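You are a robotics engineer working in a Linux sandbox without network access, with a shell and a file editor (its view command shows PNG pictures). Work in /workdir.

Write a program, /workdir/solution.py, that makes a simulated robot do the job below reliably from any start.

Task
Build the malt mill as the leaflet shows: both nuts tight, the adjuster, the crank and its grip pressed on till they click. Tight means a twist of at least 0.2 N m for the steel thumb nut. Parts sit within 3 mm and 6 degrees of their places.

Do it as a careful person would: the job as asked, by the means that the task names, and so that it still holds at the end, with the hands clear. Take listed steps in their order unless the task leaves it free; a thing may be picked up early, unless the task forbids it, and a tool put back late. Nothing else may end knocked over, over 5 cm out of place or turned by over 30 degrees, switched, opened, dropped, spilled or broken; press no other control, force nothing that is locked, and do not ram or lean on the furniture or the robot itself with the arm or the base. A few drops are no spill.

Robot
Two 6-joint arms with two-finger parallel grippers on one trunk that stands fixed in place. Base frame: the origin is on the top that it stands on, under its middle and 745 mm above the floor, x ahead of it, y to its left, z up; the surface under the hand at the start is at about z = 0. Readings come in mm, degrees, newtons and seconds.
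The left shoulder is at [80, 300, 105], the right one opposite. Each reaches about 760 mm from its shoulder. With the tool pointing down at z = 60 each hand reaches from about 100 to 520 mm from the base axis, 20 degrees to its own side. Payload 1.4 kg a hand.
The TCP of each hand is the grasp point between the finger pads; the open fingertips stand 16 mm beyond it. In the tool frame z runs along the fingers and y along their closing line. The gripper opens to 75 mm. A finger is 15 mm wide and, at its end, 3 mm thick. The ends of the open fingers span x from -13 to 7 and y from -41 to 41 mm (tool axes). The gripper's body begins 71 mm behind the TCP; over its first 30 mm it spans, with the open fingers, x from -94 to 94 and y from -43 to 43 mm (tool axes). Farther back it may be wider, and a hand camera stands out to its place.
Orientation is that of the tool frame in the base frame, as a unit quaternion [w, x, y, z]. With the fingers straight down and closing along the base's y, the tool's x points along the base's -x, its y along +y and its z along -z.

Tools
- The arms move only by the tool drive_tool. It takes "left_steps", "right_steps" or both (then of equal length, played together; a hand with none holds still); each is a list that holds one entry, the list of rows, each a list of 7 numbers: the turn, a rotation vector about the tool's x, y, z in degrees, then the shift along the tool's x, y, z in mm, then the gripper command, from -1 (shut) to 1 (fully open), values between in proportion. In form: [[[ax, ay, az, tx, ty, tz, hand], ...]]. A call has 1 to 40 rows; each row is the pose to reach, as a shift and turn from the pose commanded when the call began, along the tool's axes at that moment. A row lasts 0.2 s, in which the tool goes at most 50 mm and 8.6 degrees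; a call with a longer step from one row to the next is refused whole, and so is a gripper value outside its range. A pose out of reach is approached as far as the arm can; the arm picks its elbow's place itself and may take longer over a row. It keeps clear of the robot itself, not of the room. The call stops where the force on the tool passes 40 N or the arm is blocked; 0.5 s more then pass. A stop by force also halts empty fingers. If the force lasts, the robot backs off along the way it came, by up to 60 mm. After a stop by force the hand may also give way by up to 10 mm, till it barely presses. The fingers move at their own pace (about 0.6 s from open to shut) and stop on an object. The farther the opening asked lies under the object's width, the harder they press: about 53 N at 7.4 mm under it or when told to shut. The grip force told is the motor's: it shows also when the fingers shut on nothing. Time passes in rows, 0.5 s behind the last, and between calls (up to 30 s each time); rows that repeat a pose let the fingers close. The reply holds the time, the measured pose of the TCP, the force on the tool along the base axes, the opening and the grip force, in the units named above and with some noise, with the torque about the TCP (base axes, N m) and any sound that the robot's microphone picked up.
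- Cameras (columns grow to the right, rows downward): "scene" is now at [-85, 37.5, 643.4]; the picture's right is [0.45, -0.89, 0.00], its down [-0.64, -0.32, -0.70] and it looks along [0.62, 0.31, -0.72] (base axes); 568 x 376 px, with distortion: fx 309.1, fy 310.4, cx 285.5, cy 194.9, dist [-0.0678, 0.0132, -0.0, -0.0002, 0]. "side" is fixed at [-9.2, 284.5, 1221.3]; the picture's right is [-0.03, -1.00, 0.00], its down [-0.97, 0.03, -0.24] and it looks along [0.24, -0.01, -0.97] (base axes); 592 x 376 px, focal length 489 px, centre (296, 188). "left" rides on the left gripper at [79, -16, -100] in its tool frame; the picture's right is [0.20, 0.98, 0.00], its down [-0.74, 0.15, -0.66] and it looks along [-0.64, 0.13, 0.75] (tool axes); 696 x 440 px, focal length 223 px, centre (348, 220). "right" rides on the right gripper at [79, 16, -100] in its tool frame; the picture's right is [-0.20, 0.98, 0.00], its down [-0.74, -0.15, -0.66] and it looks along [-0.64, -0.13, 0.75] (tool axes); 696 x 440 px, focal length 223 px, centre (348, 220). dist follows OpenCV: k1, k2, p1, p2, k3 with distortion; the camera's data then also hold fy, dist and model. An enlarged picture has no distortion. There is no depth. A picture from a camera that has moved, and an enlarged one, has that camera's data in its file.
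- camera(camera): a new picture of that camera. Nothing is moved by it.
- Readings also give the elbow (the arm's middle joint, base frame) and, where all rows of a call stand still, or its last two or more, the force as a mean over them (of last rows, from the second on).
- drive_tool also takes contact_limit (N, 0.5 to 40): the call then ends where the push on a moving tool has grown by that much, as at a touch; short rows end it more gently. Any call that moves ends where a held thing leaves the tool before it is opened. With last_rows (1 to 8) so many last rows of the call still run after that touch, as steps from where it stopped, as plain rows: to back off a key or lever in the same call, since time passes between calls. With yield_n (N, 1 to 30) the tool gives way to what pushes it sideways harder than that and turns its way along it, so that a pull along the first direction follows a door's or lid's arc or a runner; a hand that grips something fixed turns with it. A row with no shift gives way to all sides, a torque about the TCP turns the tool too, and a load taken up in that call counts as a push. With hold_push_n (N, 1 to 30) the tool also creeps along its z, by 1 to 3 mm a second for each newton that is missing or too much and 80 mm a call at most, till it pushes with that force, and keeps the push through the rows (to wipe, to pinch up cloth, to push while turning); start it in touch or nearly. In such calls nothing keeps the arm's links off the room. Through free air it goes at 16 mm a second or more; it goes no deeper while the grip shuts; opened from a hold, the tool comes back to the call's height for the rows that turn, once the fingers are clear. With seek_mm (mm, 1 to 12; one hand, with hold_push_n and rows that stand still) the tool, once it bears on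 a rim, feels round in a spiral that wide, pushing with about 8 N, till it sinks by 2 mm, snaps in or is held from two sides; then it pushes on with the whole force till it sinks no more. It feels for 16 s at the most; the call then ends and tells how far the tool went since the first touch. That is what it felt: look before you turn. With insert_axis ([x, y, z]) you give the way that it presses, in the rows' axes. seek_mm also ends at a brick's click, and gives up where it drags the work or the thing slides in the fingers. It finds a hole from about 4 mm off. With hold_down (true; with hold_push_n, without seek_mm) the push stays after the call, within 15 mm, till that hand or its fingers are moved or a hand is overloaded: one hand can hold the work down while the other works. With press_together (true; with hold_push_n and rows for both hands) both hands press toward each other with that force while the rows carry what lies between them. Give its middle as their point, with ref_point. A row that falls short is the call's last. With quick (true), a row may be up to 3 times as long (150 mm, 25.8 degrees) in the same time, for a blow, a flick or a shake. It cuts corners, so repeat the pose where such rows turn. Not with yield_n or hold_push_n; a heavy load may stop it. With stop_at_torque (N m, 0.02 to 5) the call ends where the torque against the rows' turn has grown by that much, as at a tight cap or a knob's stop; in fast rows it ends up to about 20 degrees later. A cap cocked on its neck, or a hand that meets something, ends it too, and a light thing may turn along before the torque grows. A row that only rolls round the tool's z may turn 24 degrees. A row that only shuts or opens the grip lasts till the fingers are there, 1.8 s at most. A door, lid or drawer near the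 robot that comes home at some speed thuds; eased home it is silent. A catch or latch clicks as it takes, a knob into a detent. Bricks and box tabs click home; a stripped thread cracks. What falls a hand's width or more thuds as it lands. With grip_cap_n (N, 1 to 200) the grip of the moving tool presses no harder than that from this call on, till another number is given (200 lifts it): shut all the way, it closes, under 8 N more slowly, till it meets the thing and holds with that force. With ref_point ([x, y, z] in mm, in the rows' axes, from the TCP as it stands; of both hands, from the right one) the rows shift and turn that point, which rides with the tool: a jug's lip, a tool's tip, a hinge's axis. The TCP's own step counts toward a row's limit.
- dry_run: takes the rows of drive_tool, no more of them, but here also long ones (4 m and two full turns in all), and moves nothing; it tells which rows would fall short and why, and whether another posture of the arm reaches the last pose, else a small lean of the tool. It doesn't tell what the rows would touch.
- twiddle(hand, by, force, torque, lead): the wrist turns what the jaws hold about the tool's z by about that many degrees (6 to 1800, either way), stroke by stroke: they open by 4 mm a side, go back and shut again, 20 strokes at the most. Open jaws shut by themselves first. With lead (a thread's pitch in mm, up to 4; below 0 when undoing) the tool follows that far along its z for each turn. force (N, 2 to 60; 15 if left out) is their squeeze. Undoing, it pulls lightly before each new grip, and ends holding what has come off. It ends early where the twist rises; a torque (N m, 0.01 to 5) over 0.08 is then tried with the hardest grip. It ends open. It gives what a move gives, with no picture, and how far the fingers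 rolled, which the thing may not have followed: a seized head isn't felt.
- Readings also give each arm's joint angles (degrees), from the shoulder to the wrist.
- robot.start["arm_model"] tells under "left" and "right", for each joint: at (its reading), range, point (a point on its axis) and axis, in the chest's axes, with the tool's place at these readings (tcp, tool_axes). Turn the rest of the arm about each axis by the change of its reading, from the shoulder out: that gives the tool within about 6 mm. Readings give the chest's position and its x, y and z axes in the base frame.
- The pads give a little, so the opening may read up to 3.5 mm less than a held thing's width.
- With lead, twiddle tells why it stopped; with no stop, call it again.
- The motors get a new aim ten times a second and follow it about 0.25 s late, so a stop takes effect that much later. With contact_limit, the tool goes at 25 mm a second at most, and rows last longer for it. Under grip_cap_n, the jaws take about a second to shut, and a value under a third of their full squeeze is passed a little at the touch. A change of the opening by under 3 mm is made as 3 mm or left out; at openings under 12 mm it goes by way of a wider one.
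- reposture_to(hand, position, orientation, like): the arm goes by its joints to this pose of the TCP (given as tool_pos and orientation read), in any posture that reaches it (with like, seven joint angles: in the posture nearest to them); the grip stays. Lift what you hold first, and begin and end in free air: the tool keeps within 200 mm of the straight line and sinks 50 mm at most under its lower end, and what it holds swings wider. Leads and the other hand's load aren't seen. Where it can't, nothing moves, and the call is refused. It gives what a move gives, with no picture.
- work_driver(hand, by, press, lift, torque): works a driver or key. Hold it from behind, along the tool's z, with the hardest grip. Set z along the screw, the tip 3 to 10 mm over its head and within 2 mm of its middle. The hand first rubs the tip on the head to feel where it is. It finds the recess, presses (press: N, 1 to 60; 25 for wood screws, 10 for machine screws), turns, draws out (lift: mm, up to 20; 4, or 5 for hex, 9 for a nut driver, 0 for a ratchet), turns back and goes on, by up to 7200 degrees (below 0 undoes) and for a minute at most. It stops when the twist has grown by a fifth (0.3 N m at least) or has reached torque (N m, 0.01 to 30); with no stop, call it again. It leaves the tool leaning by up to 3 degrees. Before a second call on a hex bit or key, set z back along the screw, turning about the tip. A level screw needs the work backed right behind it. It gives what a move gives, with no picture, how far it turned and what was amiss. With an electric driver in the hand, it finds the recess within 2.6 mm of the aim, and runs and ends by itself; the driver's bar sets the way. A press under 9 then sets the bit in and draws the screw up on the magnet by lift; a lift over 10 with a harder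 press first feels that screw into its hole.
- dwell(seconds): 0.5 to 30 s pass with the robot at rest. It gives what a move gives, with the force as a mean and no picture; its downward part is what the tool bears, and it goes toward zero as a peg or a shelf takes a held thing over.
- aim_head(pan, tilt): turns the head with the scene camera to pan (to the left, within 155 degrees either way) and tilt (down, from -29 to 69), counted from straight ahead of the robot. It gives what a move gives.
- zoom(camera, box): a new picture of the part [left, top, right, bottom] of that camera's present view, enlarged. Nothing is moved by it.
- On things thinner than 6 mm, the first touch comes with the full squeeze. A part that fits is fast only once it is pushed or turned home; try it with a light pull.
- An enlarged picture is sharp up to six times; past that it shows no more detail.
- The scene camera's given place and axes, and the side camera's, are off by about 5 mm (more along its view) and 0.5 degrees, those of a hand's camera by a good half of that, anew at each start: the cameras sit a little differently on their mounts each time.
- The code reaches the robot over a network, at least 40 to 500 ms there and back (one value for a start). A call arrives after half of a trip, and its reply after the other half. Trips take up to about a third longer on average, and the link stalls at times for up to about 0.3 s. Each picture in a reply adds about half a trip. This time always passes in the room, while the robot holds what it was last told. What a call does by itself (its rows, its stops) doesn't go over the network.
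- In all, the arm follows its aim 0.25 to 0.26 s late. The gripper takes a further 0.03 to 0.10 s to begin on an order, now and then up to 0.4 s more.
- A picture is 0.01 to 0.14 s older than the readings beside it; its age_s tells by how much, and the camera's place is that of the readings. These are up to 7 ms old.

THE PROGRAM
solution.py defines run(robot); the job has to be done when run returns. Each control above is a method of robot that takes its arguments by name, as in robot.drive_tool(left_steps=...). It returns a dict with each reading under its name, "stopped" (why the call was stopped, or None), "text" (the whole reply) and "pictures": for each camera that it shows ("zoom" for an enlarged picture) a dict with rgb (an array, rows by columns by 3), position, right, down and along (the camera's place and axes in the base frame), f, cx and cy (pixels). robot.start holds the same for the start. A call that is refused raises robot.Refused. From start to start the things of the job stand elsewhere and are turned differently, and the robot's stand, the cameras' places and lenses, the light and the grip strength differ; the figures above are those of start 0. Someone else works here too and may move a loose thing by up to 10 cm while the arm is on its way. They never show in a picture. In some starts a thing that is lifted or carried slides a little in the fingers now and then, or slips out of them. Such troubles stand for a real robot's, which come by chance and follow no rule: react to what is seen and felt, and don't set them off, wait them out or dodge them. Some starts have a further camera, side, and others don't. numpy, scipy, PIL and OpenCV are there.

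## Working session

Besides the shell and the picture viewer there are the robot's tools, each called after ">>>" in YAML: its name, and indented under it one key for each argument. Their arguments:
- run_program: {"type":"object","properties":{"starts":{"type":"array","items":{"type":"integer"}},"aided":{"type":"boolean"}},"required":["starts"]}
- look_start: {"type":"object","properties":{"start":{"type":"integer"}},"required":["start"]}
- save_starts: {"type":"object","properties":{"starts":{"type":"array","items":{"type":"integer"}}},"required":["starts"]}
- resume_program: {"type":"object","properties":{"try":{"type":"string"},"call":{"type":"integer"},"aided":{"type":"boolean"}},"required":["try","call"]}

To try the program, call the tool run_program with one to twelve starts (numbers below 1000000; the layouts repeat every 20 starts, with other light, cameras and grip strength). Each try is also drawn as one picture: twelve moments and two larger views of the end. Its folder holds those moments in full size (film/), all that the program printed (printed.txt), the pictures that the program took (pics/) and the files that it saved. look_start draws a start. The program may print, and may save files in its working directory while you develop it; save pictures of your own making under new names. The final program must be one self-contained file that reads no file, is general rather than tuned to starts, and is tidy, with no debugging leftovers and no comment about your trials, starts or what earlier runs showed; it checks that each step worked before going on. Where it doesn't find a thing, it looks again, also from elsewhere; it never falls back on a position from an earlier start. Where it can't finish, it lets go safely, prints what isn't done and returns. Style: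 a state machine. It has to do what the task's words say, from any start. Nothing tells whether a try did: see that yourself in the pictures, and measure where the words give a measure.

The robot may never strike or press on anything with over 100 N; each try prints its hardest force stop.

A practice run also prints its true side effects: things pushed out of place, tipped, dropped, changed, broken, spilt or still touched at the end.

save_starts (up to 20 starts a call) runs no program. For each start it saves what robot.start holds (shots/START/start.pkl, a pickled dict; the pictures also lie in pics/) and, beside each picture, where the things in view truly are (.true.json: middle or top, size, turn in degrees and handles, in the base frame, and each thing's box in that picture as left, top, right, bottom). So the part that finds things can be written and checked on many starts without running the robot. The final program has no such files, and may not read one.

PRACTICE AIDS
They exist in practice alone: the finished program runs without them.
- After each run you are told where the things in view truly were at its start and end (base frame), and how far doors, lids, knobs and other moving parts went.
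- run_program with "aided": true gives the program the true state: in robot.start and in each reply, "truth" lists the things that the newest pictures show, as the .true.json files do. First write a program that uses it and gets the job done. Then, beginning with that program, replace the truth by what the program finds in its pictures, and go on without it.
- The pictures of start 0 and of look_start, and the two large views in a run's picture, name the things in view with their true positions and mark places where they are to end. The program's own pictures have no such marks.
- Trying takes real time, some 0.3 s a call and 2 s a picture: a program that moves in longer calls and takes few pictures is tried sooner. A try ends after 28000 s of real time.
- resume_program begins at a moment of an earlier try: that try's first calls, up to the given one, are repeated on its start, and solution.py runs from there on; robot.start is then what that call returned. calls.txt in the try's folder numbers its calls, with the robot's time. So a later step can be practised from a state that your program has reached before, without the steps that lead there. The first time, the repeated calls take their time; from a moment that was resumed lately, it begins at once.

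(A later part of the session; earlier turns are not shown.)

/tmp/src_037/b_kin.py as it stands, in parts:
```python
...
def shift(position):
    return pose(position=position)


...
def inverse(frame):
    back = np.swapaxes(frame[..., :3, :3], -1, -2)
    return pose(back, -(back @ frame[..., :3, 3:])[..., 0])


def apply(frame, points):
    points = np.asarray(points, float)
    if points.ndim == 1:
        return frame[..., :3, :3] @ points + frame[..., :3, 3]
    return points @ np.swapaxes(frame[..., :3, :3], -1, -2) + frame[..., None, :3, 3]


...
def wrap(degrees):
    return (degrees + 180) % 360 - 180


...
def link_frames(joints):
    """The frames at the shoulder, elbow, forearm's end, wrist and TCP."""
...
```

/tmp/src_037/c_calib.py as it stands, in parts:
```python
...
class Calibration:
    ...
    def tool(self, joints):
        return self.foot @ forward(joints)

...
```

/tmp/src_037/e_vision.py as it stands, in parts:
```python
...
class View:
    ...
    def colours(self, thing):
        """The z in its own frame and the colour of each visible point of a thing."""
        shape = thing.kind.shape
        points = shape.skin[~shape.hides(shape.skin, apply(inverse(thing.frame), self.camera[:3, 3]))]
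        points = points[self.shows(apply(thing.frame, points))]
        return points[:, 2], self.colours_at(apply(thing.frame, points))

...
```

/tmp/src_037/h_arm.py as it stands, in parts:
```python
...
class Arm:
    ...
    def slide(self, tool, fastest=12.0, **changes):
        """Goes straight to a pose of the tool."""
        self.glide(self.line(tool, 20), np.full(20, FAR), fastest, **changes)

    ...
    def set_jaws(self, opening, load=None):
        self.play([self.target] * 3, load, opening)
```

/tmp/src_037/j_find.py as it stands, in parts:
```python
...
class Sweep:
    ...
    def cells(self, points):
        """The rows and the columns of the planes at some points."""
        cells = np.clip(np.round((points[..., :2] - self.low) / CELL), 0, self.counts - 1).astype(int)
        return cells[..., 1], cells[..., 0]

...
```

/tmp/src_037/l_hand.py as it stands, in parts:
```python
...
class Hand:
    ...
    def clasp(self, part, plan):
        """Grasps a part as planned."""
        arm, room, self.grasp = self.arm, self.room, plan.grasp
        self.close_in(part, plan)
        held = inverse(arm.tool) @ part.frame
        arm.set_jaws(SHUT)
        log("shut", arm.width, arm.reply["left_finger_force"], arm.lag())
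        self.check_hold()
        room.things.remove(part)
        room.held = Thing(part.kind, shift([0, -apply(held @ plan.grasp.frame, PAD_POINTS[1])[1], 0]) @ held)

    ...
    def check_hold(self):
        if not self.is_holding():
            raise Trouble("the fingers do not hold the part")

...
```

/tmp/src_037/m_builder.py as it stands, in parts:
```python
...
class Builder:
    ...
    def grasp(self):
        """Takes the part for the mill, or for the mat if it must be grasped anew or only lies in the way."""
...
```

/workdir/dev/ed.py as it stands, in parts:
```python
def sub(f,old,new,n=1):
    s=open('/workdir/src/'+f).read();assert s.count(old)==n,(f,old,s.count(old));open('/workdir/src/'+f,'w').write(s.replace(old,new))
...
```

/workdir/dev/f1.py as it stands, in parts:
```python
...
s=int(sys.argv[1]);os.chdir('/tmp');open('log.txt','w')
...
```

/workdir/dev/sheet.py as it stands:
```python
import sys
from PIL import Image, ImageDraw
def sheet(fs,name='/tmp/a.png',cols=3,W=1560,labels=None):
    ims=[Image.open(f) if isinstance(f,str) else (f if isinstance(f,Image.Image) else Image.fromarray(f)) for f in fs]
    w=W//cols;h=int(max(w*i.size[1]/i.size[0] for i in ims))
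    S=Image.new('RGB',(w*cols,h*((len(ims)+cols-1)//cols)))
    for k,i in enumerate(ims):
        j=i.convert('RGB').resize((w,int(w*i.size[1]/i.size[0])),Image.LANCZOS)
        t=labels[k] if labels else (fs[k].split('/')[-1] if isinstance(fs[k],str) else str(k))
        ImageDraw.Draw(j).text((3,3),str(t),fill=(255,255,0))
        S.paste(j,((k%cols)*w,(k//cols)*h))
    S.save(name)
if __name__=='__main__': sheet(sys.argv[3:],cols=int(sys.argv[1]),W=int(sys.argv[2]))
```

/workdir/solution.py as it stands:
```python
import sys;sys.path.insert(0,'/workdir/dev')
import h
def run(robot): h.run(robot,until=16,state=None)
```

```bash
cd /workdir; cat src/h_arm.py src/i_eye.py; sed -n '100,104p' runs/037_start613/calls.txt | cut -c1-300; ls runs/037_start613/pics | wc -l; ls runs/037_start613/pics | sed -n '20,24p'; ls runs/004_start0/pics | grep zoom | grep png | tr '\n' ' '; df -h /workdir | tail -1
```

```text
# ---------------------------------------------------------------- moving the arm

OPEN, SHUT = 75.0, 0.0


class Arm:
    """Drives the left arm by its true joint angles, making up for its give under a load."""

    def __init__(self, robot, room):
        self.robot, self.room, self.reply = robot, room, robot.start
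        self.aim = self.reading = read_joints(robot.start)
        self.bias, self.ways = np.zeros(6), np.zeros(6)
        self.jaws, self.load, self.clicks = OPEN, Load(), 0
        self.astray = False  # whether the robot's aim may differ from the one that is kept here
        self.target = self.joints

    @property
    def stance(self):
        return Stance(self.reading - BACKLASH * self.ways, sum(joint_torques(self.reading, self.load)))

    @property
    def joints(self):
        return self.room.calibration.joints(self.stance)

    @property
    def tool(self):
        return self.room.calibration.tool(self.joints)

    @property
    def width(self):
        return self.reply["left_grip_width"]

    @property
    def push(self):
        """The upward force on the tool."""
        return self.reply["left_wrist_force"][2]

    @property
    def twist(self):
        """The torque on the tool about the upright through the TCP."""
        return self.reply["left_wrist_torque"][2]

    def call(self, control, **arguments):
        try:
            return getattr(self.robot, control)(**arguments)
        except self.robot.Refused as refusal:
            self.astray = True
            raise Trouble(f"the robot refuses: {refusal}") from refusal

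    def move(self, control, **arguments):
        self.reply = self.call(control, **arguments)
        self.reading = read_joints(self.reply)
        self.clicks += any(sound in self.reply["text"] for sound in ("click", "snap"))

    def reset(self):
        """Gives the robot a known aim at the place where the arm stands."""
        give = MOTOR_GIVE * joint_torques(self.reading, self.load)[1]
        aim = np.clip(self.reading - give, JOINT_MIN + 1, JOINT_MAX - 1)
        tool = forward(aim)
        orientation = np.roll(Rotation.from_matrix(tool[:3, :3]).as_quat(), 1)
        self.move("reposture_to", hand="left", position=tool[:3, 3].tolist(), orientation=orientation.tolist())
        self.aim, self.target, self.bias, self.astray = aim, self.joints, np.zeros(6), False

    def send(self, commands, jaws, quick):
        """Plays motor commands, one or more rows for each."""
        rows, last = [], self.aim
        for command, opening in zip(np.clip(commands, JOINT_MIN + 0.3, JOINT_MAX - 0.3), jaws):
            step = to_twist(inverse(forward(last)) @ forward(command))
            count = int(max(length(step[:3]) / (24 if quick else 7.5), length(step[3:]) / 45)) + 1
            rows += [(joints, opening) for joints in np.linspace(last, command, count + 1)[1:]]
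            last = command
        for first in range(0, len(rows), 40):
            back = inverse(forward(self.aim))
            steps = [[*to_twist(back @ forward(joints)).tolist(), 2 * float(opening) / OPEN - 1]
                     for joints, opening in rows[first:first + 40]]
            self.move("drive_tool", left_steps=[steps], quick=quick)
            self.aim, self.jaws = rows[first + len(steps) - 1]
            if self.reply["stopped"] or "out of reach" in self.reply["text"]:
                self.aim, self.target, self.astray = self.reading, self.joints, True
                self.room.shyness += 2.0 * ("robot's body" in self.reply["text"])
                raise Trouble(self.reply["stopped"] or "the arm falls short")

    def play(self, path, load=None, jaws=None, quick=False):
        """Goes through the postures, one for each row, while the load changes evenly to the given one."""
        path, load = np.atleast_2d(path), load or self.load
        if np.isnan(path).any():
            raise Trouble("out of reach")
        if self.astray:
            with suppress(Trouble):
                self.reset()
        for step in np.diff(path, axis=0, prepend=[self.target]):
            self.ways = np.clip(self.ways + 5 * step, -1, 1)
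        share = np.linspace(0, 1, len(path) + 1)[1:, None]
        commands = ((1 - share) * self.room.calibration.command(path, self.load)
                    + share * self.room.calibration.command(path, load))
        self.target, self.load = path[-1], load
        self.send(commands + self.bias, np.broadcast_to(self.jaws if jaws is None else jaws, len(path)), quick)

    def glide(self, path, clearance, fastest=45.0, **changes):
        """Follows a fine chain of postures, the slower the less room there is and the nearer its ends are."""
        steps = length(np.diff(landmarks(path), axis=0)).max(1) + 1e-6
        done = np.cumsum(steps) - steps / 2
        pace = np.minimum(4 + 0.8 * np.maximum(clearance, 0)[1:], 3 + 0.6 * np.minimum(done, steps.sum() - done))
        time = np.r_[0, np.cumsum(steps / np.minimum(pace, fastest))]
        times = np.r_[np.linspace(0, time[-1], int(time[-1]) + 2)[1:], time[-1]]
        self.play(np.stack([np.interp(times, time, angles) for angles in path.T], 1), **changes)

    def travel(self, goal, jaws=None):
        """Goes to a posture by a way that is clear of all things."""
        self.bias = np.zeros(6)
        self.glide(*self.room.route(self.target, goal, max(self.width, jaws or 0)), jaws=jaws)

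    def line(self, tool, count):
        """The postures along the straight line from the present target to a pose of the tool."""
        start = self.room.calibration.tool(self.target)
        twist = offset_from(tool, start)
        tools = np.array([nudge(start, twist * share) for share in np.linspace(0, 1, count)])
        path = self.room.calibration.solve(tools)
        if np.isnan(path).any():
            raise Trouble("out of reach")
        return path

    def slide(self, tool, fastest=12.0, **changes):
        """Goes straight to a pose of the tool."""
        self.glide(self.line(tool, 20), np.full(20, FAR), fastest, **changes)

    def lag(self, point=(0, 0, 0)):
        """How far a point of the tool lies off its target."""
        return apply(self.tool - self.room.calibration.tool(self.target), point)

    def settle(self, point=(0, 0, 0)):
        """Works off what is left between the target and the place that a point of the tool has got to."""
        for _ in range(3):
            if length(self.lag(point)) < 1.1:
                break
            self.bias += 0.6 * (self.target - self.joints)
            self.play([self.target] * 2)

    def set_jaws(self, opening, load=None):
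        self.play([self.target] * 3, load, opening)


# ---------------------------------------------------------------- taking pictures

def take_view(arm, points):
    """An enlarged picture of the hand's camera that takes in the points, taken when the arm has come to rest."""
    calibration = arm.room.calibration
    local = apply(inverse(arm.tool @ calibration.mount), points)
    pixels = np.clip(local[:, :2] / np.maximum(local[:, 2:], 20) * FOCAL + PICTURE / 2, 0, PICTURE)
    half = PICTURE / 2 * np.clip((np.ptp(pixels, axis=0) / PICTURE).max(), 1 / 6, 1)
    middle = np.clip((pixels.min(0) + pixels.max(0)) / 2, half, PICTURE - half)
    box = np.round(np.r_[middle - half, middle + half]).astype(int).tolist()
    for attempt in range(3):
        if attempt:
            arm.move("dwell", seconds=0.5)
        picture = arm.call("zoom", camera="left", box=box)["pictures"]["zoom"]
        axes = Rotation.from_matrix(np.c_[picture["right"], picture["down"], picture["along"]]).as_matrix()
        tool = pose(axes @ CAMERA_MOUNT[:3, :3].T, arm.reply["left_tool_pos"])
        open("still.txt", "a").write("%.2f " % length(offset_from(tool, read_tool(arm.reply))))  # dev
        if length(offset_from(tool, read_tool(arm.reply))) < 0.3:
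            break
    arm.reading = backward(tool)
    return View(picture, arm.stance, arm.width).place(calibration)


def share_in_view(calibration, tools, points, opening):
    """The share of the points that the camera has in its picture, past the gripper, in each pose of the tool."""
    in_tool = apply(inverse(tools), points)
    local = apply(inverse(calibration.mount), in_tool)
    inside = np.all(np.abs(local[..., :2]) * FOCAL < local[..., 2:] * (PICTURE / 2 - 6), -1)
    hidden = gripper_hides(in_tool.reshape(-1, 3), calibration.mount[:3, 3], opening).reshape(inside.shape)
    return (inside & ~hidden).mean(1)


def viewpoints(room, points, distances, tilts, opening, above=0.0):
    """Free postures above a height in which the camera sees the points, and the way from them to the camera in each."""
    def draw(low, high):
        return room.random.uniform(low, high, 8000)

    sight = (shift(points.mean(0)) @ turn(2, draw(0, 360)) @ turn(1, draw(*tilts))
             @ shift(np.outer(draw(*distances), UP)) @ turn(0, 180) @ turn(2, draw(0, 360)))
    tools = sight @ turn(0, draw(-32, 15)) @ turn(1, draw(-42, 42)) @ inverse(room.calibration.mount)
    joints = room.calibration.solve(tools)
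    usable = np.flatnonzero(joint_room(joints) > 7)
    if len(usable):
        seen = share_in_view(room.calibration, tools[usable], points, opening)
        usable = usable[seen >= min(np.quantile(seen, 0.7), 0.95)][:300]
        centres, radii, _ = room.balls(joints[usable], opening, room.held)
        usable = usable[(room.clearance(joints[usable], opening) > 15) & ((centres[..., 2] - radii).min(1) > above)]
    return joints[usable], -sight[usable, :3, 2]


def patch(middle, reach):
    """Points that cover a level disc around the middle."""
    return middle + np.concatenate([apply(spins(30), [reach, 0, 0]), apply(spins(60), [reach / 2, 0, 0])])


def effort(joints, start):
    """How far the hand has to go from the start to each posture."""
    return length(landmarks(joints) - landmarks(start)).max(-1) + 0.5 * np.abs(joints - start).max(-1)


def around(point, reach):
    """The corners of a cube around the point."""
    return point + reach * np.stack(grid(*[(-1, 1)] * 3), 1)
100 237.9 s zoom
101 238.3 s zoom
102 241.6 s drive_tool
103 241.9 s zoom
104 248.7 s drive_tool
748
017_zoom.png
020_zoom.json
020_zoom.png
023_zoom.json
023_zoom.png
007_zoom.png 008_zoom.png 009_zoom.png 010_zoom.png 011_zoom.png 012_zoom.png 013_zoom.png 014_zoom.png 015_zoom.png /dev/vda        252G   26G   56G  31% /
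```

```bash
cd /workdir/dev; cat > /tmp/e.py <<'E'
from ed import *
sub('l_hand.py',"""        held = inverse(arm.tool) @ part.frame
        arm.set_jaws(SHUT)
        log("shut", arm.width, arm.reply["left_finger_force"], arm.lag())
        self.check_hold()
""","""        for _ in range(3):
            held = inverse(arm.tool) @ part.frame
            arm.set_jaws(SHUT)
            log("shut", arm.width, arm.reply["left_finger_force"], arm.lag())
            if arm.width < plan.grasp.width + 2:
                break
            arm.set_jaws(plan.opening)  # the fingertips have caught a wider stretch just below
            arm.slide(shift(1.5 * UP) @ room.calibration.tool(arm.target), 3)
        self.check_hold()
""")
E
PYTHONPATH=. python /tmp/e.py; python sheet.py 3 1900 ../runs/004_start0/pics/0{07,08,09,10,11,12}_zoom.png
```

```text
(no output)
```

View /tmp/a.png

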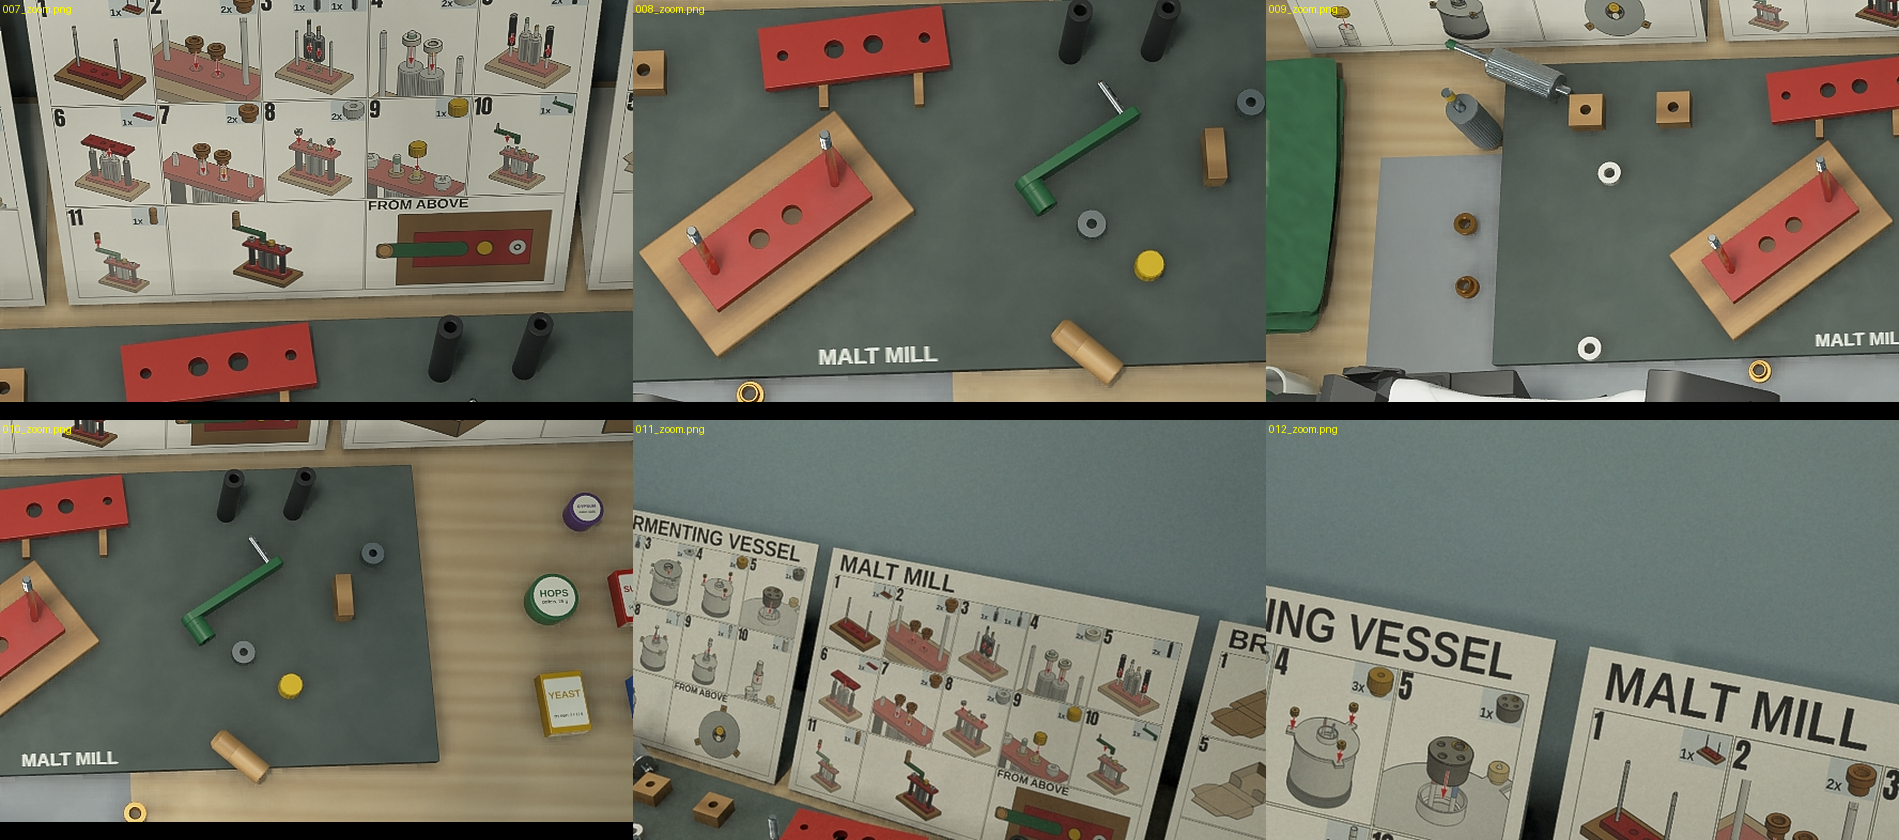

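```bash
cd /workdir; cat build; ./build; wc -l solution.py; python -m pyflakes solution.py 2>&1 | head; python -m py_compile solution.py && echo ok; awk 'length>120' solution.py | wc -l; grep -nE "open\(|pickle|LOG|log\(|traceback|describe|# dev|import " solution.py | grep -v "np.log" ; sed -n 1,30p solution.py; grep -nE "#" solution.py | grep -v "# ----" | cut -c1-170 | sed 's/.*#/#/' | tr '\n' ' ' | cut -c1-5000
```

```text
#!/usr/bin/env python
"""./build [out]: src -> one clean file"""
import ast,glob,re,sys
src=''.join(open(f).read() for f in sorted(glob.glob('/workdir/src/*.py')))
tree=ast.parse(src);lines=src.split('\n');drop=set()
for n in ast.walk(tree):
    if isinstance(n,ast.Expr) and isinstance(n.value,ast.Call) and re.match(r'\s*(log\(|LOG\.)',lines[n.lineno-1]):
        drop|=set(range(n.lineno-1,n.end_lineno))
drop|={i for i,l in enumerate(lines) if l.endswith('# dev')}
out='\n'.join(l for i,l in enumerate(lines) if i not in drop)
ast.parse(out)
open(sys.argv[1] if len(sys.argv)>1 else '/workdir/solution.py','w').write(out)
print(len(out.split('\n')),'lines; over 120:',sum(len(l)>120 for l in out.split('\n')),'; leftovers:',re.findall(r'\b(?:log|LOG|describe|traceback|open)\b[(.\[]',re.sub(r'np\.log\(','',out)))
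2737 lines; over 120: 1 ; leftovers: []
2736 solution.py
python3.13: No module named pyflakes
ok
1
5:import copy
6:import itertools
7:from collections import Counter
8:from contextlib import suppress
9:from dataclasses import dataclass, field, replace
10:from enum import Enum, auto
11:from functools import cache, cached_property
13:import cv2
14:import numpy as np
15:from scipy import fft, ndimage
16:from scipy.optimize import least_squares
17:from scipy.sparse.csgraph import dijkstra
18:from scipy.spatial.transform import Rotation
"""Builds the malt mill as its leaflet shows, with the left arm and the camera on its hand.

Lengths are in mm, angles in degrees and forces in N. Poses are 4x4 matrices; the table's top is z = 0.
"""
import copy
import itertools
from collections import Counter
from contextlib import suppress
from dataclasses import dataclass, field, replace
from enum import Enum, auto
from functools import cache, cached_property

import cv2
import numpy as np
from scipy import fft, ndimage
from scipy.optimize import least_squares
from scipy.sparse.csgraph import dijkstra
from scipy.spatial.transform import Rotation

UP = np.array([0.0, 0.0, 1.0])


class Trouble(Exception):
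    """A move that cannot be planned, or that did not go as planned."""


# ---------------------------------------------------------------- poses

def pose(rotation=np.eye(3), position=(0, 0, 0)):
    rotation, position = np.asarray(rotation, float), np.asarray(position, float)
# across and along the camera's sight between the fingers # degrees for each N m, which the readings show # What the readings miss, joint by joint: an offset, a give under torque, a play and an error of scale. # the turns about x and y in which it can come to rest # the turns in which it may be put down on the way # the z from which on it has another colour, and that colour # where a fingertip can press on it # N m # how hard it is pressed while it is held # how far above its seat it may be let go # how far it may lean on its seat and at the top of its way, the best first # further heights at which it may catch # how far above its seat it may stop before it is pressed or screwed # the part that it goes onto, while that can still sway # how much farther the hand is kept from the arm since the robot has stopped there # weighs the tool's axes at random, so that a failed plan is not made again # whether the robot's aim may differ from the one that is kept here # a x + b z <= c # the tool in the part's frame # whether it has to stay in sight beside the held part # a hard push wants the fingers on the part's axis, and the camera looking down at its seat # Where a part that catches is tried next: along and across the camera's line of sight. # how far off its known place the thing at the fingers is seen in this posture # the fingertips have caught a wider stretch just below # a heavy part may turn in the fingers for as long as its far end stays down # no loose part stands higher # how often one step may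 go wrong 
```

```bash
cd /workdir; cat dev/f1.py; python - <<'E'
import ast,re,builtins
src=open('/workdir/solution.py').read();t=ast.parse(src)
names=[n.name for n in ast.walk(t) if isinstance(n,(ast.FunctionDef,ast.ClassDef))]
names+=[x.id for n in t.body if isinstance(n,ast.Assign) for y in n.targets for x in ast.walk(y) if isinstance(x,ast.Name)]
names+=[(a.asname or a.name) for n in t.body if isinstance(n,(ast.Import,ast.ImportFrom)) for a in n.names]
print('used once:',[n for n in set(names) if len(re.findall(r'\b%s\b'%n,src))<2])
for f in ast.walk(t):
    if isinstance(f,ast.FunctionDef):
        st={n.id for n in ast.walk(f) if isinstance(n,ast.Name) and isinstance(n.ctx,ast.Store)}|{a.arg for a in f.args.args}
        ld={n.id for n in ast.walk(f) if isinstance(n,ast.Name) and isinstance(n.ctx,ast.Load)}
        u=st-ld-{'_','self'}
        if u: print('unused in',f.name,u)
allst={n.id for n in ast.walk(t) if isinstance(n,ast.Name) and isinstance(n.ctx,ast.Store)}|{n.arg for n in ast.walk(t) if isinstance(n,ast.arg)}|set(names)|set(dir(builtins))|{n.name for n in ast.walk(t) if isinstance(n,ast.ExceptHandler)}
print('undefined',{n.id for n in ast.walk(t) if isinstance(n,ast.Name)}-allst)
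E
```

```text
"""Runs the state machine on a kinematic fake robot with blind vision, to catch plain errors."""
from lib import *
import lib,h
class Fake:
    class Refused(Exception): pass
    def __init__(s,start):
        s.start=pickle.load(open(f'/workdir/shots/{start}/start.pkl','rb'));s.T=forward(read_joints(s.start));s.g=75;s.t=0;s.tw=0
    def rep(s):
        q=backward(s.T);assert (q>JOINT_MIN).all() and (q<JOINT_MAX).all(),q
        w=s.g if s.g>1 else (23 if b.state is State.SCREW else b.hand.grasp.width-1 if b.hand.grasp and (b.state not in(State.PRESS,State.SURVEY) or b.state is State.PRESS and b.done==15) else 0)
        s.tw=s.tw+.03 if b.state is State.SCREW and s.g<1 else s.tw*(b.state is State.SCREW)
        return {'stopped':None,'text':'','left_tool_pos':s.T[:3,3].tolist(),'left_orientation':np.roll(Rotation.from_matrix(s.T[:3,:3]).as_quat(),1),'left_joint angles':np.insert(q,2,0).tolist(),'left_grip_width':w,'left_wrist_force':[0,0,0],'left_wrist_torque':[0,0,s.tw],'left_finger_force':0,'time_s':s.t}
    def reposture_to(s,hand,position,orientation):
        s.T=pose(Rotation.from_quat(np.roll(orientation,-1)).as_matrix(),position);return s.rep()
    def drive_tool(s,left_steps,**k):
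        R=np.array(left_steps[0]);assert len(R)<=40;s.t+=.2*len(R)+.8
        s.T=s.T@from_twist(R[-1,:6]);s.g=(R[-1,6]+1)*37.5;return s.rep()
    def dwell(s,seconds): return s.rep()
    def zoom(s,camera,box):
        k=696/(box[2]-box[0]);C=s.T@CAMERA_MOUNT;return {'pictures':{'zoom':dict(rgb=np.zeros((440,696,3),'u1'),f=223.1*k,cx=(348-box[0])*k,cy=(220-box[1])*k,right=C[:3,0],down=C[:3,1],along=C[:3,2])}}
s=int(sys.argv[1]);os.chdir('/tmp');open('log.txt','w')
lib.MOTOR_GIVE=0*MOTOR_GIVE
lib.best_of=lambda sh,F,v,blur=1:(F[len(F)//2],np.float64(1))
lib.greenness=lambda v,F:np.ones(len(F))
lib.refit=lambda t,*a:(t.frame,np.float64(1))
lib.home_in=lambda t,*a:Find(t,np.float64(1));lib.identify=lib.home_in;lib.glance=lambda t,*a:Find(t,np.float64(1))
lib.refine=lambda sh,f,*a:Fit(f,np.float64(1),1)
Hand.gauge_=Hand.gauge
def gauge(s,m,st,l): s.gauge_(m,st,l);return Thing(st.kind,m.seat(st))
Hand.gauge=gauge
b=h.Aided(Fake(s));b.layout=s;base=level([315,320,90]);b.mill,b.bench=Mill(Thing(BASE,base)),Thing(BENCH,base@BENCH_FROM_BASE);b.arrange([]);b.state=State.SURVEY;b.arm.reset()
b.arm.play(np.linspace(b.arm.target,b.arm.target+[0,-13,-7,-2,0,0],10));n=0
while b.state is not State.DONE:
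    t=time.time();b.advance();n+=1;print(b.done,b.state.name,'%.0f/%.0f'%(b.arm.reply['time_s'],time.time()-t),end=' | ',flush=True)
    if n in (3,30): b.now.failures+=1;b.state=State.RECOVER
used once: ['regain', 'recover', 'park', 'run', 'wrap', 'check', 'inspect', 'survey']
unused in joint_axes {'tool'}
undefined set()
```

```bash
cd /workdir; grep -n -A3 "^def wrap" src/*.py; grep -n -A14 "^def joint_axes" src/*.py; grep -rn "wrap(" dev/h.py dev/lib.py | head -3; awk 'length>120' solution.py
```

```text
src/b_kin.py:65:def wrap(degrees):
src/b_kin.py-66-    return (degrees + 180) % 360 - 180
src/b_kin.py-67-
src/b_kin.py-68-
src/b_kin.py:131:def joint_axes(joints):
src/b_kin.py-132-    """A point on each joint's axis and its direction, and the frames of the links."""
src/b_kin.py-133-    frames = shoulder, elbow, knuckle, wrist, tool = link_frames(joints)
src/b_kin.py-134-    across = shoulder[..., :3, 1]
src/b_kin.py-135-    points = [np.broadcast_to(ARM_FOOT, across.shape)]
src/b_kin.py-136-    points += [frame[..., :3, 3] for frame in (shoulder, elbow, knuckle, wrist, wrist)]
src/b_kin.py-137-    axes = [np.broadcast_to(-UP, across.shape), across, across, across, wrist[..., :3, 0], wrist[..., :3, 2]]
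src/b_kin.py-138-    return np.stack(points, -2), np.stack(axes, -2), frames
src/b_kin.py-139-
src/b_kin.py-140-
src/b_kin.py-141-def jacobian(joints):
src/b_kin.py-142-    """How far the TCP goes for each degree of each joint (3 x 6)."""
src/b_kin.py-143-    points, axes, frames = joint_axes(joints)
src/b_kin.py-144-    return np.radians(np.cross(axes, frames[-1][:3, 3] - points)).T
src/b_kin.py-145-
            inside, outside = [colours[(levels[:, None], *self.cells(apply(places, spots)))] for spots in (face, fringe)]
```

```bash
cd /workdir/dev; cat > /tmp/e.py <<'E'
from ed import *
sub('b_kin.py',"""def wrap(degrees):
    return (degrees + 180) % 360 - 180


""","")
sub('b_kin.py',"frames = shoulder, elbow, knuckle, wrist, tool = link_frames(joints)\n    across","frames = shoulder, elbow, knuckle, wrist, _ = link_frames(joints)\n    across")
sub('j_find.py',"[colours[(levels[:, None], *self.cells(apply(places, spots)))] for spots in (face, fringe)]","[colours[(levels[:, None], *self.cells(apply(places, dots)))] for dots in (face, fringe)]")
E
PYTHONPATH=. python /tmp/e.py; cd ..; ./build; cd dev; (timeout 560 python f1.py 4 > /tmp/o1 2>&1 & timeout 560 python t13.py 607 600 611 > /tmp/o2 2>&1; wait); tail -c 400 /tmp/o1; grep -c RECOVER /tmp/o1; grep TROUBLE /tmp/log.txt | head; cat /tmp/o2; cd /tmp; python -c "
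import importlib.util as u;s=u.spec_from_file_location('solution','/workdir/solution.py');m=u.module_from_spec(s);s.loader.exec_module(m);print(m.run)
g={};exec(open('/workdir/solution.py').read(),g);print(g['run'])"; cd /workdir; rm -rf /tmp/src_038; cp -r src /tmp/src_038; cp solution.py /tmp/clean_038.py
```

```text
2733 lines; over 120: 0 ; leftovers: []
/1 | 14 GRASP 1075/0 | 14 INSERT 1086/2 | 14 SEAT 1104/0 | 14 CHECK 1113/0 | 14 PRESS 1121/0 | 14 CHECK 1143/0 | 14 PRESS 1153/0 | 14 CHECK 1172/0 | 15 INSPECT 1183/0 | 15 GRASP 1192/0 | 15 INSERT 1204/6 | 15 SEAT 1227/0 | 15 CHECK 1245/0 | 15 PRESS 1258/0 | 15 SEAT 1270/3 | 15 CHECK 1288/0 | 15 PRESS 1302/0 | 15 SEAT 1310/3 | 15 CHECK 1329/0 | 16 PARK 1341/0 | The mill is built.
16 DONE 1346/0 | 0
607 || 32s, end p 0.55 
600 || 26s, short 0.57 
611 || 30s, long  0.53 
<function run at 0x7f5457233e20>
<function run at 0x7f5454d0ed40>
```

>>> run_program:
  starts: [701,704,705,706,708,714,715,716]

```text
start 701: the program ran to its end; ended at 2132 s after 1170 calls; force stops 0; side effects: none; picture: runs/038_start701/film.png
truly, at the start (base frame, mm): bronze bush middle [210.0, 488.0, 20.0], turned -38.0 degrees; bronze bush middle [226.0, 380.0, 20.0], turned -32.0 degrees; bronze bush middle [373.0, 532.0, 20.0], turned -87.0 degrees; bronze bush middle [275.0, 613.0, 20.0], turned -130.0 degrees; long drive roller middle [467.0, 652.0, 28.0], turned -101.0 degrees; short idler roller middle [473.0, 461.0, 28.0], turned 67.0 degrees; white thrust ring middle [230.0, 720.0, 5.0], turned 90.0 degrees; black spacer tube middle [470.0, 150.0, 59.0], turned -90.0 degrees; white thrust ring middle [182.0, 756.0, 5.0], turned -113.0 degrees; black spacer tube middle [470.0, 80.0, 59.0],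 turned -90.0 degrees; red end plate middle [460.0, 320.0, 27.0], turned -90.0 degrees; steel thumb nut middle [311.0, 175.0, 20.0], turned 19.0 degrees; steel thumb nut middle [292.0, 22.0, 20.0], turned 43.0 degrees; yellow gap adjuster middle [285.0, 76.0, 20.0], turned -177.0 degrees; green crank middle [385.0, 117.0, 23.0], turned 62.0 degrees; wooden crank grip middle [429.0, -88.0, 11.0], turned 33.0 degrees
truly, at the end (base frame, mm): bronze bush middle [315.0, 337.0, 41.0], turned -55.0 degrees; bronze bush middle [315.0, 305.0, 41.0], turned -42.0 degrees; bronze bush middle [315.0, 305.0, 144.0], turned -117.0 degrees; bronze bush middle [315.0, 339.0, 144.0], turned 161.0 degrees; long drive roller middle [315.0, 338.0, 107.0], turned 131.0 degrees; short idler roller middle [315.0, 305.0, 100.0], turned 61.0 degrees; white thrust ring middle [315.0, 339.0, 130.0], turned 108.0 degrees; black spacer tube middle [315.0, 261.0, 88.0], turned -62.0 degrees; white thrust ring middle [315.0, 305.0, 130.0], turned 137.0 degrees; black spacer tube middle [314.0, 381.0, 88.0], turned -99.0 degrees; red end plate middle [315.0, 321.0, 140.0], turned -90.0 degrees; steel thumb nut middle [315.0, 381.0, 153.0], turned -96.0 degrees; steel thumb nut middle [315.0, 261.0, 153.0], turned 42.0 degrees; yellow gap adjuster middle [315.0, 305.0, 163.0], turned -6.0 degrees; green crank middle [315.0, 390.0, 194.0], turned -90.0 degrees; wooden crank grip middle [315.0, 441.0, 222.0], turned -125.0 degrees
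The mill is built.

start 704: the program ran to its end; ended at 2722 s after 1531 calls; force stops 0; side effects: none; picture: runs/038_start704/film.png
truly, at the start (base frame, mm): bronze bush middle [201.0, 704.0, 8.0], turned -104.0 degrees; bronze bush middle [303.0, 452.0, 20.0], turned 117.0 degrees; bronze bush middle [287.0, 676.0, 20.0], turned 103.0 degrees; bronze bush middle [297.0, 633.0, 20.0], turned 64.0 degrees; long drive roller middle [477.0, 645.0, 28.0], turned 97.0 degrees; short idler roller middle [448.0, 699.0, 66.0], turned -28.0 degrees; white thrust ring middle [404.0, 479.0, 17.0], turned 121.0 degrees; black spacer tube middle [470.0, 150.0, 59.0], turned -90.0 degrees; white thrust ring middle [355.0, 460.0, 17.0], turned -68.0 degrees; black spacer tube middle [470.0, 80.0, 59.0], turned -90.0 degrees; red end plate middle [460.0, 320.0, 27.0], turned -90.0 degrees; steel thumb nut middle [292.0, 172.0, 20.0], turned -104.0 degrees; steel thumb nut middle [411.0, 112.0, 20.0], turned 103.0 degrees; yellow gap adjuster middle [330.0, 20.0, 20.0], turned -143.0 degrees; green crank middle [370.0, 80.0, 46.0], turned 90.0 degrees; wooden crank grip middle [208.0, 70.0, 24.0], turned 176.0 degrees
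truly, at the end (base frame, mm): bronze bush middle [317.0, 338.0, 144.0], turned 157.0 degrees; bronze bush middle [316.0, 304.0, 41.0], turned -65.0 degrees; bronze bush middle [316.0, 304.0, 144.0], turned 44.0 degrees; bronze bush middle [316.0, 336.0, 41.0], turned 79.0 degrees; long drive roller middle [316.0, 337.0, 107.0], turned 164.0 degrees; short idler roller middle [316.0, 304.0, 100.0], turned -42.0 degrees; white thrust ring middle [317.0, 304.0, 130.0], turned 12.0 degrees; black spacer tube middle [315.0, 260.0, 88.0], turned -53.0 degrees; white thrust ring middle [316.0, 338.0, 130.0], turned -93.0 degrees; black spacer tube middle [315.0, 380.0, 88.0], turned -103.0 degrees; red end plate middle [316.0, 321.0, 140.0], turned -90.0 degrees; steel thumb nut middle [315.0, 260.0, 153.0], turned -152.0 degrees; steel thumb nut middle [316.0, 380.0, 153.0], turned -68.0 degrees; yellow gap adjuster middle [316.0, 304.0, 163.0], turned -112.0 degrees; green crank middle [317.0, 389.0, 194.0], turned -90.0 degrees; wooden crank grip middle [317.0, 440.0, 222.0], turned -7.0 degrees
step 2: the bush is gone from its place
step 3: the long roller is gone from its place
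step 3: the long roller is gone from its place
step 12: the nut does not go in
The mill is built.

start 705: the program ran to its end; ended at 2368 s after 1293 calls; force stops 0; side effects: none; picture: runs/038_start705/film.png
truly, at the start (base frame, mm): bronze bush middle [323.0, 667.0, 20.0], turned -56.0 degrees; bronze bush middle [328.0, 465.0, 20.0], turned 8.0 degrees; bronze bush middle [229.0, 440.0, 20.0], turned -68.0 degrees; bronze bush middle [386.0, 482.0, 20.0], turned 145.0 degrees; long drive roller middle [469.0, 468.0, 28.0], turned 110.0 degrees; short idler roller middle [539.0, 636.0, 16.0], turned 1.0 degrees; white thrust ring middle [404.0, 658.0, 17.0], turned 79.0 degrees; black spacer tube middle [470.0, 150.0, 59.0], turned -90.0 degrees; white thrust ring middle [263.0, 545.0, 17.0], turned 65.0 degrees; black spacer tube middle [470.0, 80.0, 59.0], turned -90.0 degrees; red end plate middle [460.0, 320.0, 27.0], turned -90.0 degrees; steel thumb nut middle [398.0, 139.0, 20.0], turned 80.0 degrees; steel thumb nut middle [321.0, 27.0, 20.0], turned -67.0 degrees; yellow gap adjuster middle [421.0, 11.0, 20.0], turned 165.0 degrees; green crank middle [261.0, 72.0, 23.0], turned -8.0 degrees; wooden crank grip middle [442.0, 193.0, 23.0], turned 107.0 degrees
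truly, at the end (base frame, mm): bronze bush middle [315.0, 304.0, 41.0], turned 42.0 degrees; bronze bush middle [315.0, 336.0, 41.0], turned -152.0 degrees; bronze bush middle [315.0, 304.0, 144.0], turned -75.0 degrees; bronze bush middle [315.0, 338.0, 144.0], turned 112.0 degrees; long drive roller middle [316.0, 337.0, 107.0], turned 84.0 degrees; short idler roller middle [315.0, 304.0, 100.0], turned -67.0 degrees; white thrust ring middle [315.0, 304.0, 130.0], turned 109.0 degrees; black spacer tube middle [315.0, 260.0, 88.0], turned -46.0 degrees; white thrust ring middle [316.0, 337.0, 130.0], turned 8.0 degrees; black spacer tube middle [316.0, 380.0, 88.0], turned -103.0 degrees; red end plate middle [315.0, 321.0, 140.0], turned 90.0 degrees; steel thumb nut middle [315.0, 260.0, 153.0], turned 37.0 degrees; steel thumb nut middle [315.0, 380.0, 153.0], turned -172.0 degrees; yellow gap adjuster middle [315.0, 304.0, 163.0], turned -177.0 degrees; green crank middle [316.0, 389.0, 194.0], turned -90.0 degrees; wooden crank grip middle [316.0, 440.0, 222.0], turned 147.0 degrees
step 4: the part cannot be left there as it is held
The mill is built.

start 706: the program ran to its end; ended at 2128 s after 1133 calls; force stops 0; side effects: none; picture: runs/038_start706/film.png
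truly, at the start (base frame, mm): bronze bush middle [366.0, 658.0, 20.0], turned -51.0 degrees; bronze bush middle [211.0, 703.0, 10.0], turned -176.0 degrees; bronze bush middle [414.0, 587.0, 20.0], turned 70.0 degrees; bronze bush middle [343.0, 461.0, 20.0], turned 131.0 degrees; long drive roller middle [540.0, 425.0, 16.0], turned 5.0 degrees; short idler roller middle [446.0, 698.0, 66.0], turned -69.0 degrees; white thrust ring middle [335.0, 508.0, 17.0], turned -124.0 degrees; black spacer tube middle [470.0, 150.0, 59.0], turned -90.0 degrees; white thrust ring middle [151.0, 307.0, 5.0], turned 54.0 degrees; black spacer tube middle [470.0, 80.0, 59.0], turned -90.0 degrees; red end plate middle [460.0, 320.0, 27.0], turned -90.0 degrees; steel thumb nut middle [248.0, 60.0, 20.0], turned -158.0 degrees; steel thumb nut middle [410.0, 109.0, 20.0], turned -106.0 degrees; yellow gap adjuster middle [285.0, 144.0, 20.0], turned 156.0 degrees; green crank middle [370.0, 80.0, 46.0], turned 90.0 degrees; wooden crank grip middle [204.0, 153.0, 23.0], turned -7.0 degrees
truly, at the end (base frame, mm): bronze bush middle [314.0, 339.0, 144.0], turned -112.0 degrees; bronze bush middle [315.0, 305.0, 144.0], turned -160.0 degrees; bronze bush middle [315.0, 305.0, 41.0], turned -34.0 degrees; bronze bush middle [315.0, 337.0, 41.0], turned 165.0 degrees; long drive roller middle [314.0, 338.0, 107.0], turned 67.0 degrees; short idler roller middle [315.0, 304.0, 100.0], turned -87.0 degrees; white thrust ring middle [315.0, 338.0, 130.0], turned -50.0 degrees; black spacer tube middle [315.0, 381.0, 88.0], turned -89.0 degrees; black spacer tube middle [315.0, 260.0, 88.0], turned -46.0 degrees; red end plate middle [315.0, 321.0, 140.0], turned -90.0 degrees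; steel thumb nut middle [315.0, 381.0, 153.0], turned 96.0 degrees; steel thumb nut middle [315.0, 261.0, 153.0], turned 8.0 degrees; yellow gap adjuster middle [315.0, 304.0, 163.0], turned 164.0 degrees; green crank middle [315.0, 390.0, 194.0], turned -91.0 degrees; wooden crank grip middle [315.0, 440.0, 222.0], turned -176.0 degrees; sugar drops carton middle [365.0, -270.0, 11.0], turned -86.0 degrees
step 3: the long roller is gone from its place
The mill is built.

start 708: the program ran to its end; ended at 2352 s after 1220 calls; force stops 0; side effects: none; picture: runs/038_start708/film.png
truly, at the start (base frame, mm): bronze bush middle [355.0, 689.0, 20.0], turned -24.0 degrees; bronze bush middle [391.0, 545.0, 20.0], turned 86.0 degrees; bronze bush middle [205.0, 726.0, 8.0], turned 27.0 degrees; bronze bush middle [425.0, 700.0, 10.0], turned 13.0 degrees; long drive roller middle [455.0, 612.0, 46.0], turned 0.0 degrees; short idler roller middle [545.0, 677.0, 16.0], turned 180.0 degrees; white thrust ring middle [231.0, 408.0, 17.0], turned -63.0 degrees; black spacer tube middle [470.0, 150.0, 59.0], turned -90.0 degrees; white thrust ring middle [248.0, 599.0, 17.0], turned -152.0 degrees; black spacer tube middle [470.0, 80.0, 59.0], turned -90.0 degrees; red end plate middle [460.0, 320.0, 27.0], turned -90.0 degrees; steel thumb nut middle [248.0, 83.0, 20.0], turned 45.0 degrees; steel thumb nut middle [326.0, 12.0, 20.0], turned -134.0 degrees; yellow gap adjuster middle [417.0, 168.0, 20.0], turned -126.0 degrees; green crank middle [338.0, 105.0, 23.0], turned -158.0 degrees; wooden crank grip middle [512.0, 59.0, 23.0], turned 34.0 degrees
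truly, at the end (base frame, mm): bronze bush middle [315.0, 336.0, 41.0], turned -2.0 degrees; bronze bush middle [315.0, 337.0, 144.0], turned 67.0 degrees; bronze bush middle [316.0, 304.0, 41.0], turned 112.0 degrees; bronze bush middle [316.0, 304.0, 144.0], turned 22.0 degrees; long drive roller middle [315.0, 337.0, 106.0], turned 4.0 degrees; short idler roller middle [316.0, 304.0, 100.0], turned -161.0 degrees; white thrust ring middle [316.0, 304.0, 130.0], turned 148.0 degrees; black spacer tube middle [315.0, 260.0, 88.0], turned -49.0 degrees; white thrust ring middle [315.0, 337.0, 130.0], turned -158.0 degrees; black spacer tube middle [315.0, 381.0, 88.0], turned -111.0 degrees; red end plate middle [315.0, 320.0, 140.0], turned -90.0 degrees; steel thumb nut middle [315.0, 260.0, 153.0], turned 20.0 degrees; steel thumb nut middle [315.0, 380.0, 153.0], turned 123.0 degrees; yellow gap adjuster middle [316.0, 304.0, 163.0], turned 24.0 degrees; green crank middle [316.0, 388.0, 194.0], turned -91.0 degrees; wooden crank grip middle [316.0, 439.0, 222.0], turned 151.0 degrees
The mill is built.

start 714: the program ran to its end; ended at 2525 s after 1278 calls; force stops 0; side effects: none; picture: runs/038_start714/film.png
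truly, at the start (base frame, mm): bronze bush middle [354.0, 467.0, 20.0], turned 112.0 degrees; bronze bush middle [289.0, 686.0, 20.0], turned -2.0 degrees; bronze bush middle [401.0, 680.0, 20.0], turned 96.0 degrees; bronze bush middle [308.0, 468.0, 20.0], turned 87.0 degrees; long drive roller middle [476.0, 444.0, 28.0], turned 86.0 degrees; short idler roller middle [455.0, 653.0, 28.0], turned -87.0 degrees; white thrust ring middle [111.0, 725.0, 5.0], turned -63.0 degrees; black spacer tube middle [470.0, 150.0, 59.0], turned -90.0 degrees; white thrust ring middle [232.0, 570.0, 17.0], turned -70.0 degrees; black spacer tube middle [470.0, 80.0, 59.0], turned -90.0 degrees; red end plate middle [460.0, 320.0, 27.0], turned -90.0 degrees; steel thumb nut middle [429.0, 54.0, 20.0], turned 1.0 degrees; steel thumb nut middle [417.0, 124.0, 20.0], turned 169.0 degrees; yellow gap adjuster middle [338.0, 172.0, 20.0], turned 30.0 degrees; green crank middle [273.0, 75.0, 23.0], turned 65.0 degrees; wooden crank grip middle [446.0, 204.0, 24.0], turned 41.0 degrees
truly, at the end (base frame, mm): bronze bush middle [315.0, 338.0, 144.0], turned 112.0 degrees; bronze bush middle [315.0, 305.0, 144.0], turned -64.0 degrees; bronze bush middle [315.0, 304.0, 41.0], turned -63.0 degrees; bronze bush middle [316.0, 336.0, 41.0], turned -68.0 degrees; long drive roller middle [315.0, 337.0, 107.0], turned -147.0 degrees; short idler roller middle [315.0, 305.0, 100.0], turned 105.0 degrees; white thrust ring middle [315.0, 305.0, 130.0], turned -152.0 degrees; black spacer tube middle [315.0, 260.0, 88.0], turned -67.0 degrees; white thrust ring middle [315.0, 338.0, 130.0], turned -64.0 degrees; black spacer tube middle [316.0, 380.0, 88.0], turned -101.0 degrees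; red end plate middle [315.0, 321.0, 140.0], turned -91.0 degrees; steel thumb nut middle [315.0, 380.0, 153.0], turned -11.0 degrees; steel thumb nut middle [314.0, 260.0, 153.0], turned -88.0 degrees; yellow gap adjuster middle [315.0, 305.0, 163.0], turned 48.0 degrees; green crank middle [316.0, 389.0, 194.0], turned -91.0 degrees; wooden crank grip middle [317.0, 440.0, 222.0], turned 96.0 degrees
step 12: the fingers do not get around the nut
step 15: the crank is gone from its place
step 16: stopped in row 12 (left hand): the held thing left the tool; the commanded pose is now the measured one
The mill is built.

start 715: the program ran to its end; ended at 2262 s after 1214 calls; force stops 0; side effects: none; picture: runs/038_start715/film.png
truly, at the start (base frame, mm): bronze bush middle [355.0, 498.0, 20.0], turned -19.0 degrees; bronze bush middle [211.0, 358.0, 20.0], turned 77.0 degrees; bronze bush middle [418.0, 469.0, 20.0], turned -6.0 degrees; bronze bush middle [271.0, 610.0, 20.0], turned -3.0 degrees; long drive roller middle [444.0, 668.0, 28.0], turned -71.0 degrees; short idler roller middle [540.0, 514.0, 16.0], turned 1.0 degrees; white thrust ring middle [257.0, 555.0, 17.0], turned -88.0 degrees; black spacer tube middle [470.0, 150.0, 59.0], turned -90.0 degrees; white thrust ring middle [337.0, 627.0, 17.0], turned 143.0 degrees; black spacer tube middle [470.0, 80.0, 59.0], turned -90.0 degrees; red end plate middle [460.0, 320.0, 27.0], turned -90.0 degrees; steel thumb nut middle [416.0, 167.0, 20.0], turned -61.0 degrees; steel thumb nut middle [292.0, 44.0, 20.0], turned 61.0 degrees; yellow gap adjuster middle [332.0, 113.0, 20.0], turned -18.0 degrees; green crank middle [370.0, 80.0, 46.0], turned 90.0 degrees;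 wooden crank grip middle [511.0, 175.0, 23.0], turned -121.0 degrees
truly, at the end (base frame, mm): bronze bush middle [316.0, 338.0, 144.0], turned -60.0 degrees; bronze bush middle [315.0, 304.0, 144.0], turned 3.0 degrees; bronze bush middle [315.0, 304.0, 41.0], turned -86.0 degrees; bronze bush middle [315.0, 337.0, 41.0], turned 169.0 degrees; long drive roller middle [316.0, 338.0, 106.0], turned 55.0 degrees; short idler roller middle [315.0, 304.0, 100.0], turned 80.0 degrees; white thrust ring middle [315.0, 304.0, 130.0], turned 166.0 degrees; black spacer tube middle [315.0, 261.0, 88.0], turned -66.0 degrees; white thrust ring middle [316.0, 339.0, 130.0], turned -154.0 degrees; black spacer tube middle [315.0, 380.0, 88.0], turned -96.0 degrees; red end plate middle [315.0, 321.0, 140.0], turned -91.0 degrees; steel thumb nut middle [315.0, 261.0, 153.0], turned 39.0 degrees; steel thumb nut middle [315.0, 381.0, 153.0], turned -45.0 degrees; yellow gap adjuster middle [315.0, 304.0, 163.0], turned -3.0 degrees; green crank middle [316.0, 389.0, 194.0], turned -91.0 degrees; wooden crank grip middle [317.0, 439.0, 223.0], turned -177.0 degrees
The mill is built.

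start 716: the program ran to its end; ended at 2375 s after 1215 calls; force stops 0; side effects: none; picture: runs/038_start716/film.png
truly, at the start (base frame, mm): bronze bush middle [411.0, 531.0, 20.0], turned 96.0 degrees; bronze bush middle [226.0, 643.0, 20.0], turned 39.0 degrees; bronze bush middle [350.0, 491.0, 20.0], turned 16.0 degrees; long drive roller middle [540.0, 536.0, 16.0], turned 1.0 degrees; short idler roller middle [468.0, 661.0, 28.0], turned 96.0 degrees; white thrust ring middle [419.0, 600.0, 17.0], turned 177.0 degrees; black spacer tube middle [470.0, 150.0, 59.0], turned -90.0 degrees; white thrust ring middle [213.0, 300.0, 17.0], turned 130.0 degrees; black spacer tube middle [470.0, 80.0, 59.0], turned -90.0 degrees; red end plate middle [460.0, 320.0, 27.0], turned -90.0 degrees; steel thumb nut middle [342.0, 102.0, 20.0], turned -9.0 degrees; steel thumb nut middle [297.0, 99.0, 20.0], turned -31.0 degrees; yellow gap adjuster middle [310.0, 48.0, 20.0], turned -74.0 degrees; green crank middle [408.0, 80.0, 23.0], turned 93.0 degrees; wooden crank grip middle [476.0, -43.0, 23.0], turned 12.0 degrees; sugar drops carton middle [365.0, -270.0, 11.0], turned -86.0 degrees
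truly, at the end (base frame, mm): bronze bush middle [315.0, 336.0, 144.0], turned 67.0 degrees; bronze bush middle [316.0, 303.0, 144.0], turned -27.0 degrees; bronze bush middle [315.0, 336.0, 41.0], turned -147.0 degrees; long drive roller middle [315.0, 336.0, 106.0], turned -92.0 degrees; short idler roller middle [316.0, 303.0, 100.0], turned 93.0 degrees; white thrust ring middle [315.0, 336.0, 130.0], turned 127.0 degrees; black spacer tube middle [315.0, 380.0, 88.0], turned -100.0 degrees; white thrust ring middle [316.0, 304.0, 130.0], turned 126.0 degrees; black spacer tube middle [315.0, 260.0, 88.0], turned -39.0 degrees; red end plate middle [315.0, 319.0, 140.0], turned -90.0 degrees; steel thumb nut middle [315.0, 260.0, 153.0], turned -43.0 degrees; steel thumb nut middle [315.0, 380.0, 153.0], turned -142.0 degrees; yellow gap adjuster middle [316.0, 303.0, 163.0], turned -9.0 degrees; green crank middle [315.0, 387.0, 194.0], turned -90.0 degrees; wooden crank grip middle [315.0, 437.0, 223.0], turned -173.0 degrees; sugar drops carton middle [365.0, -270.0, 11.0], turned -86.0 degrees
step 3: stopped in row 6 (left hand): the held thing left the tool; the commanded pose is now the measured one
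The mill is built.
```

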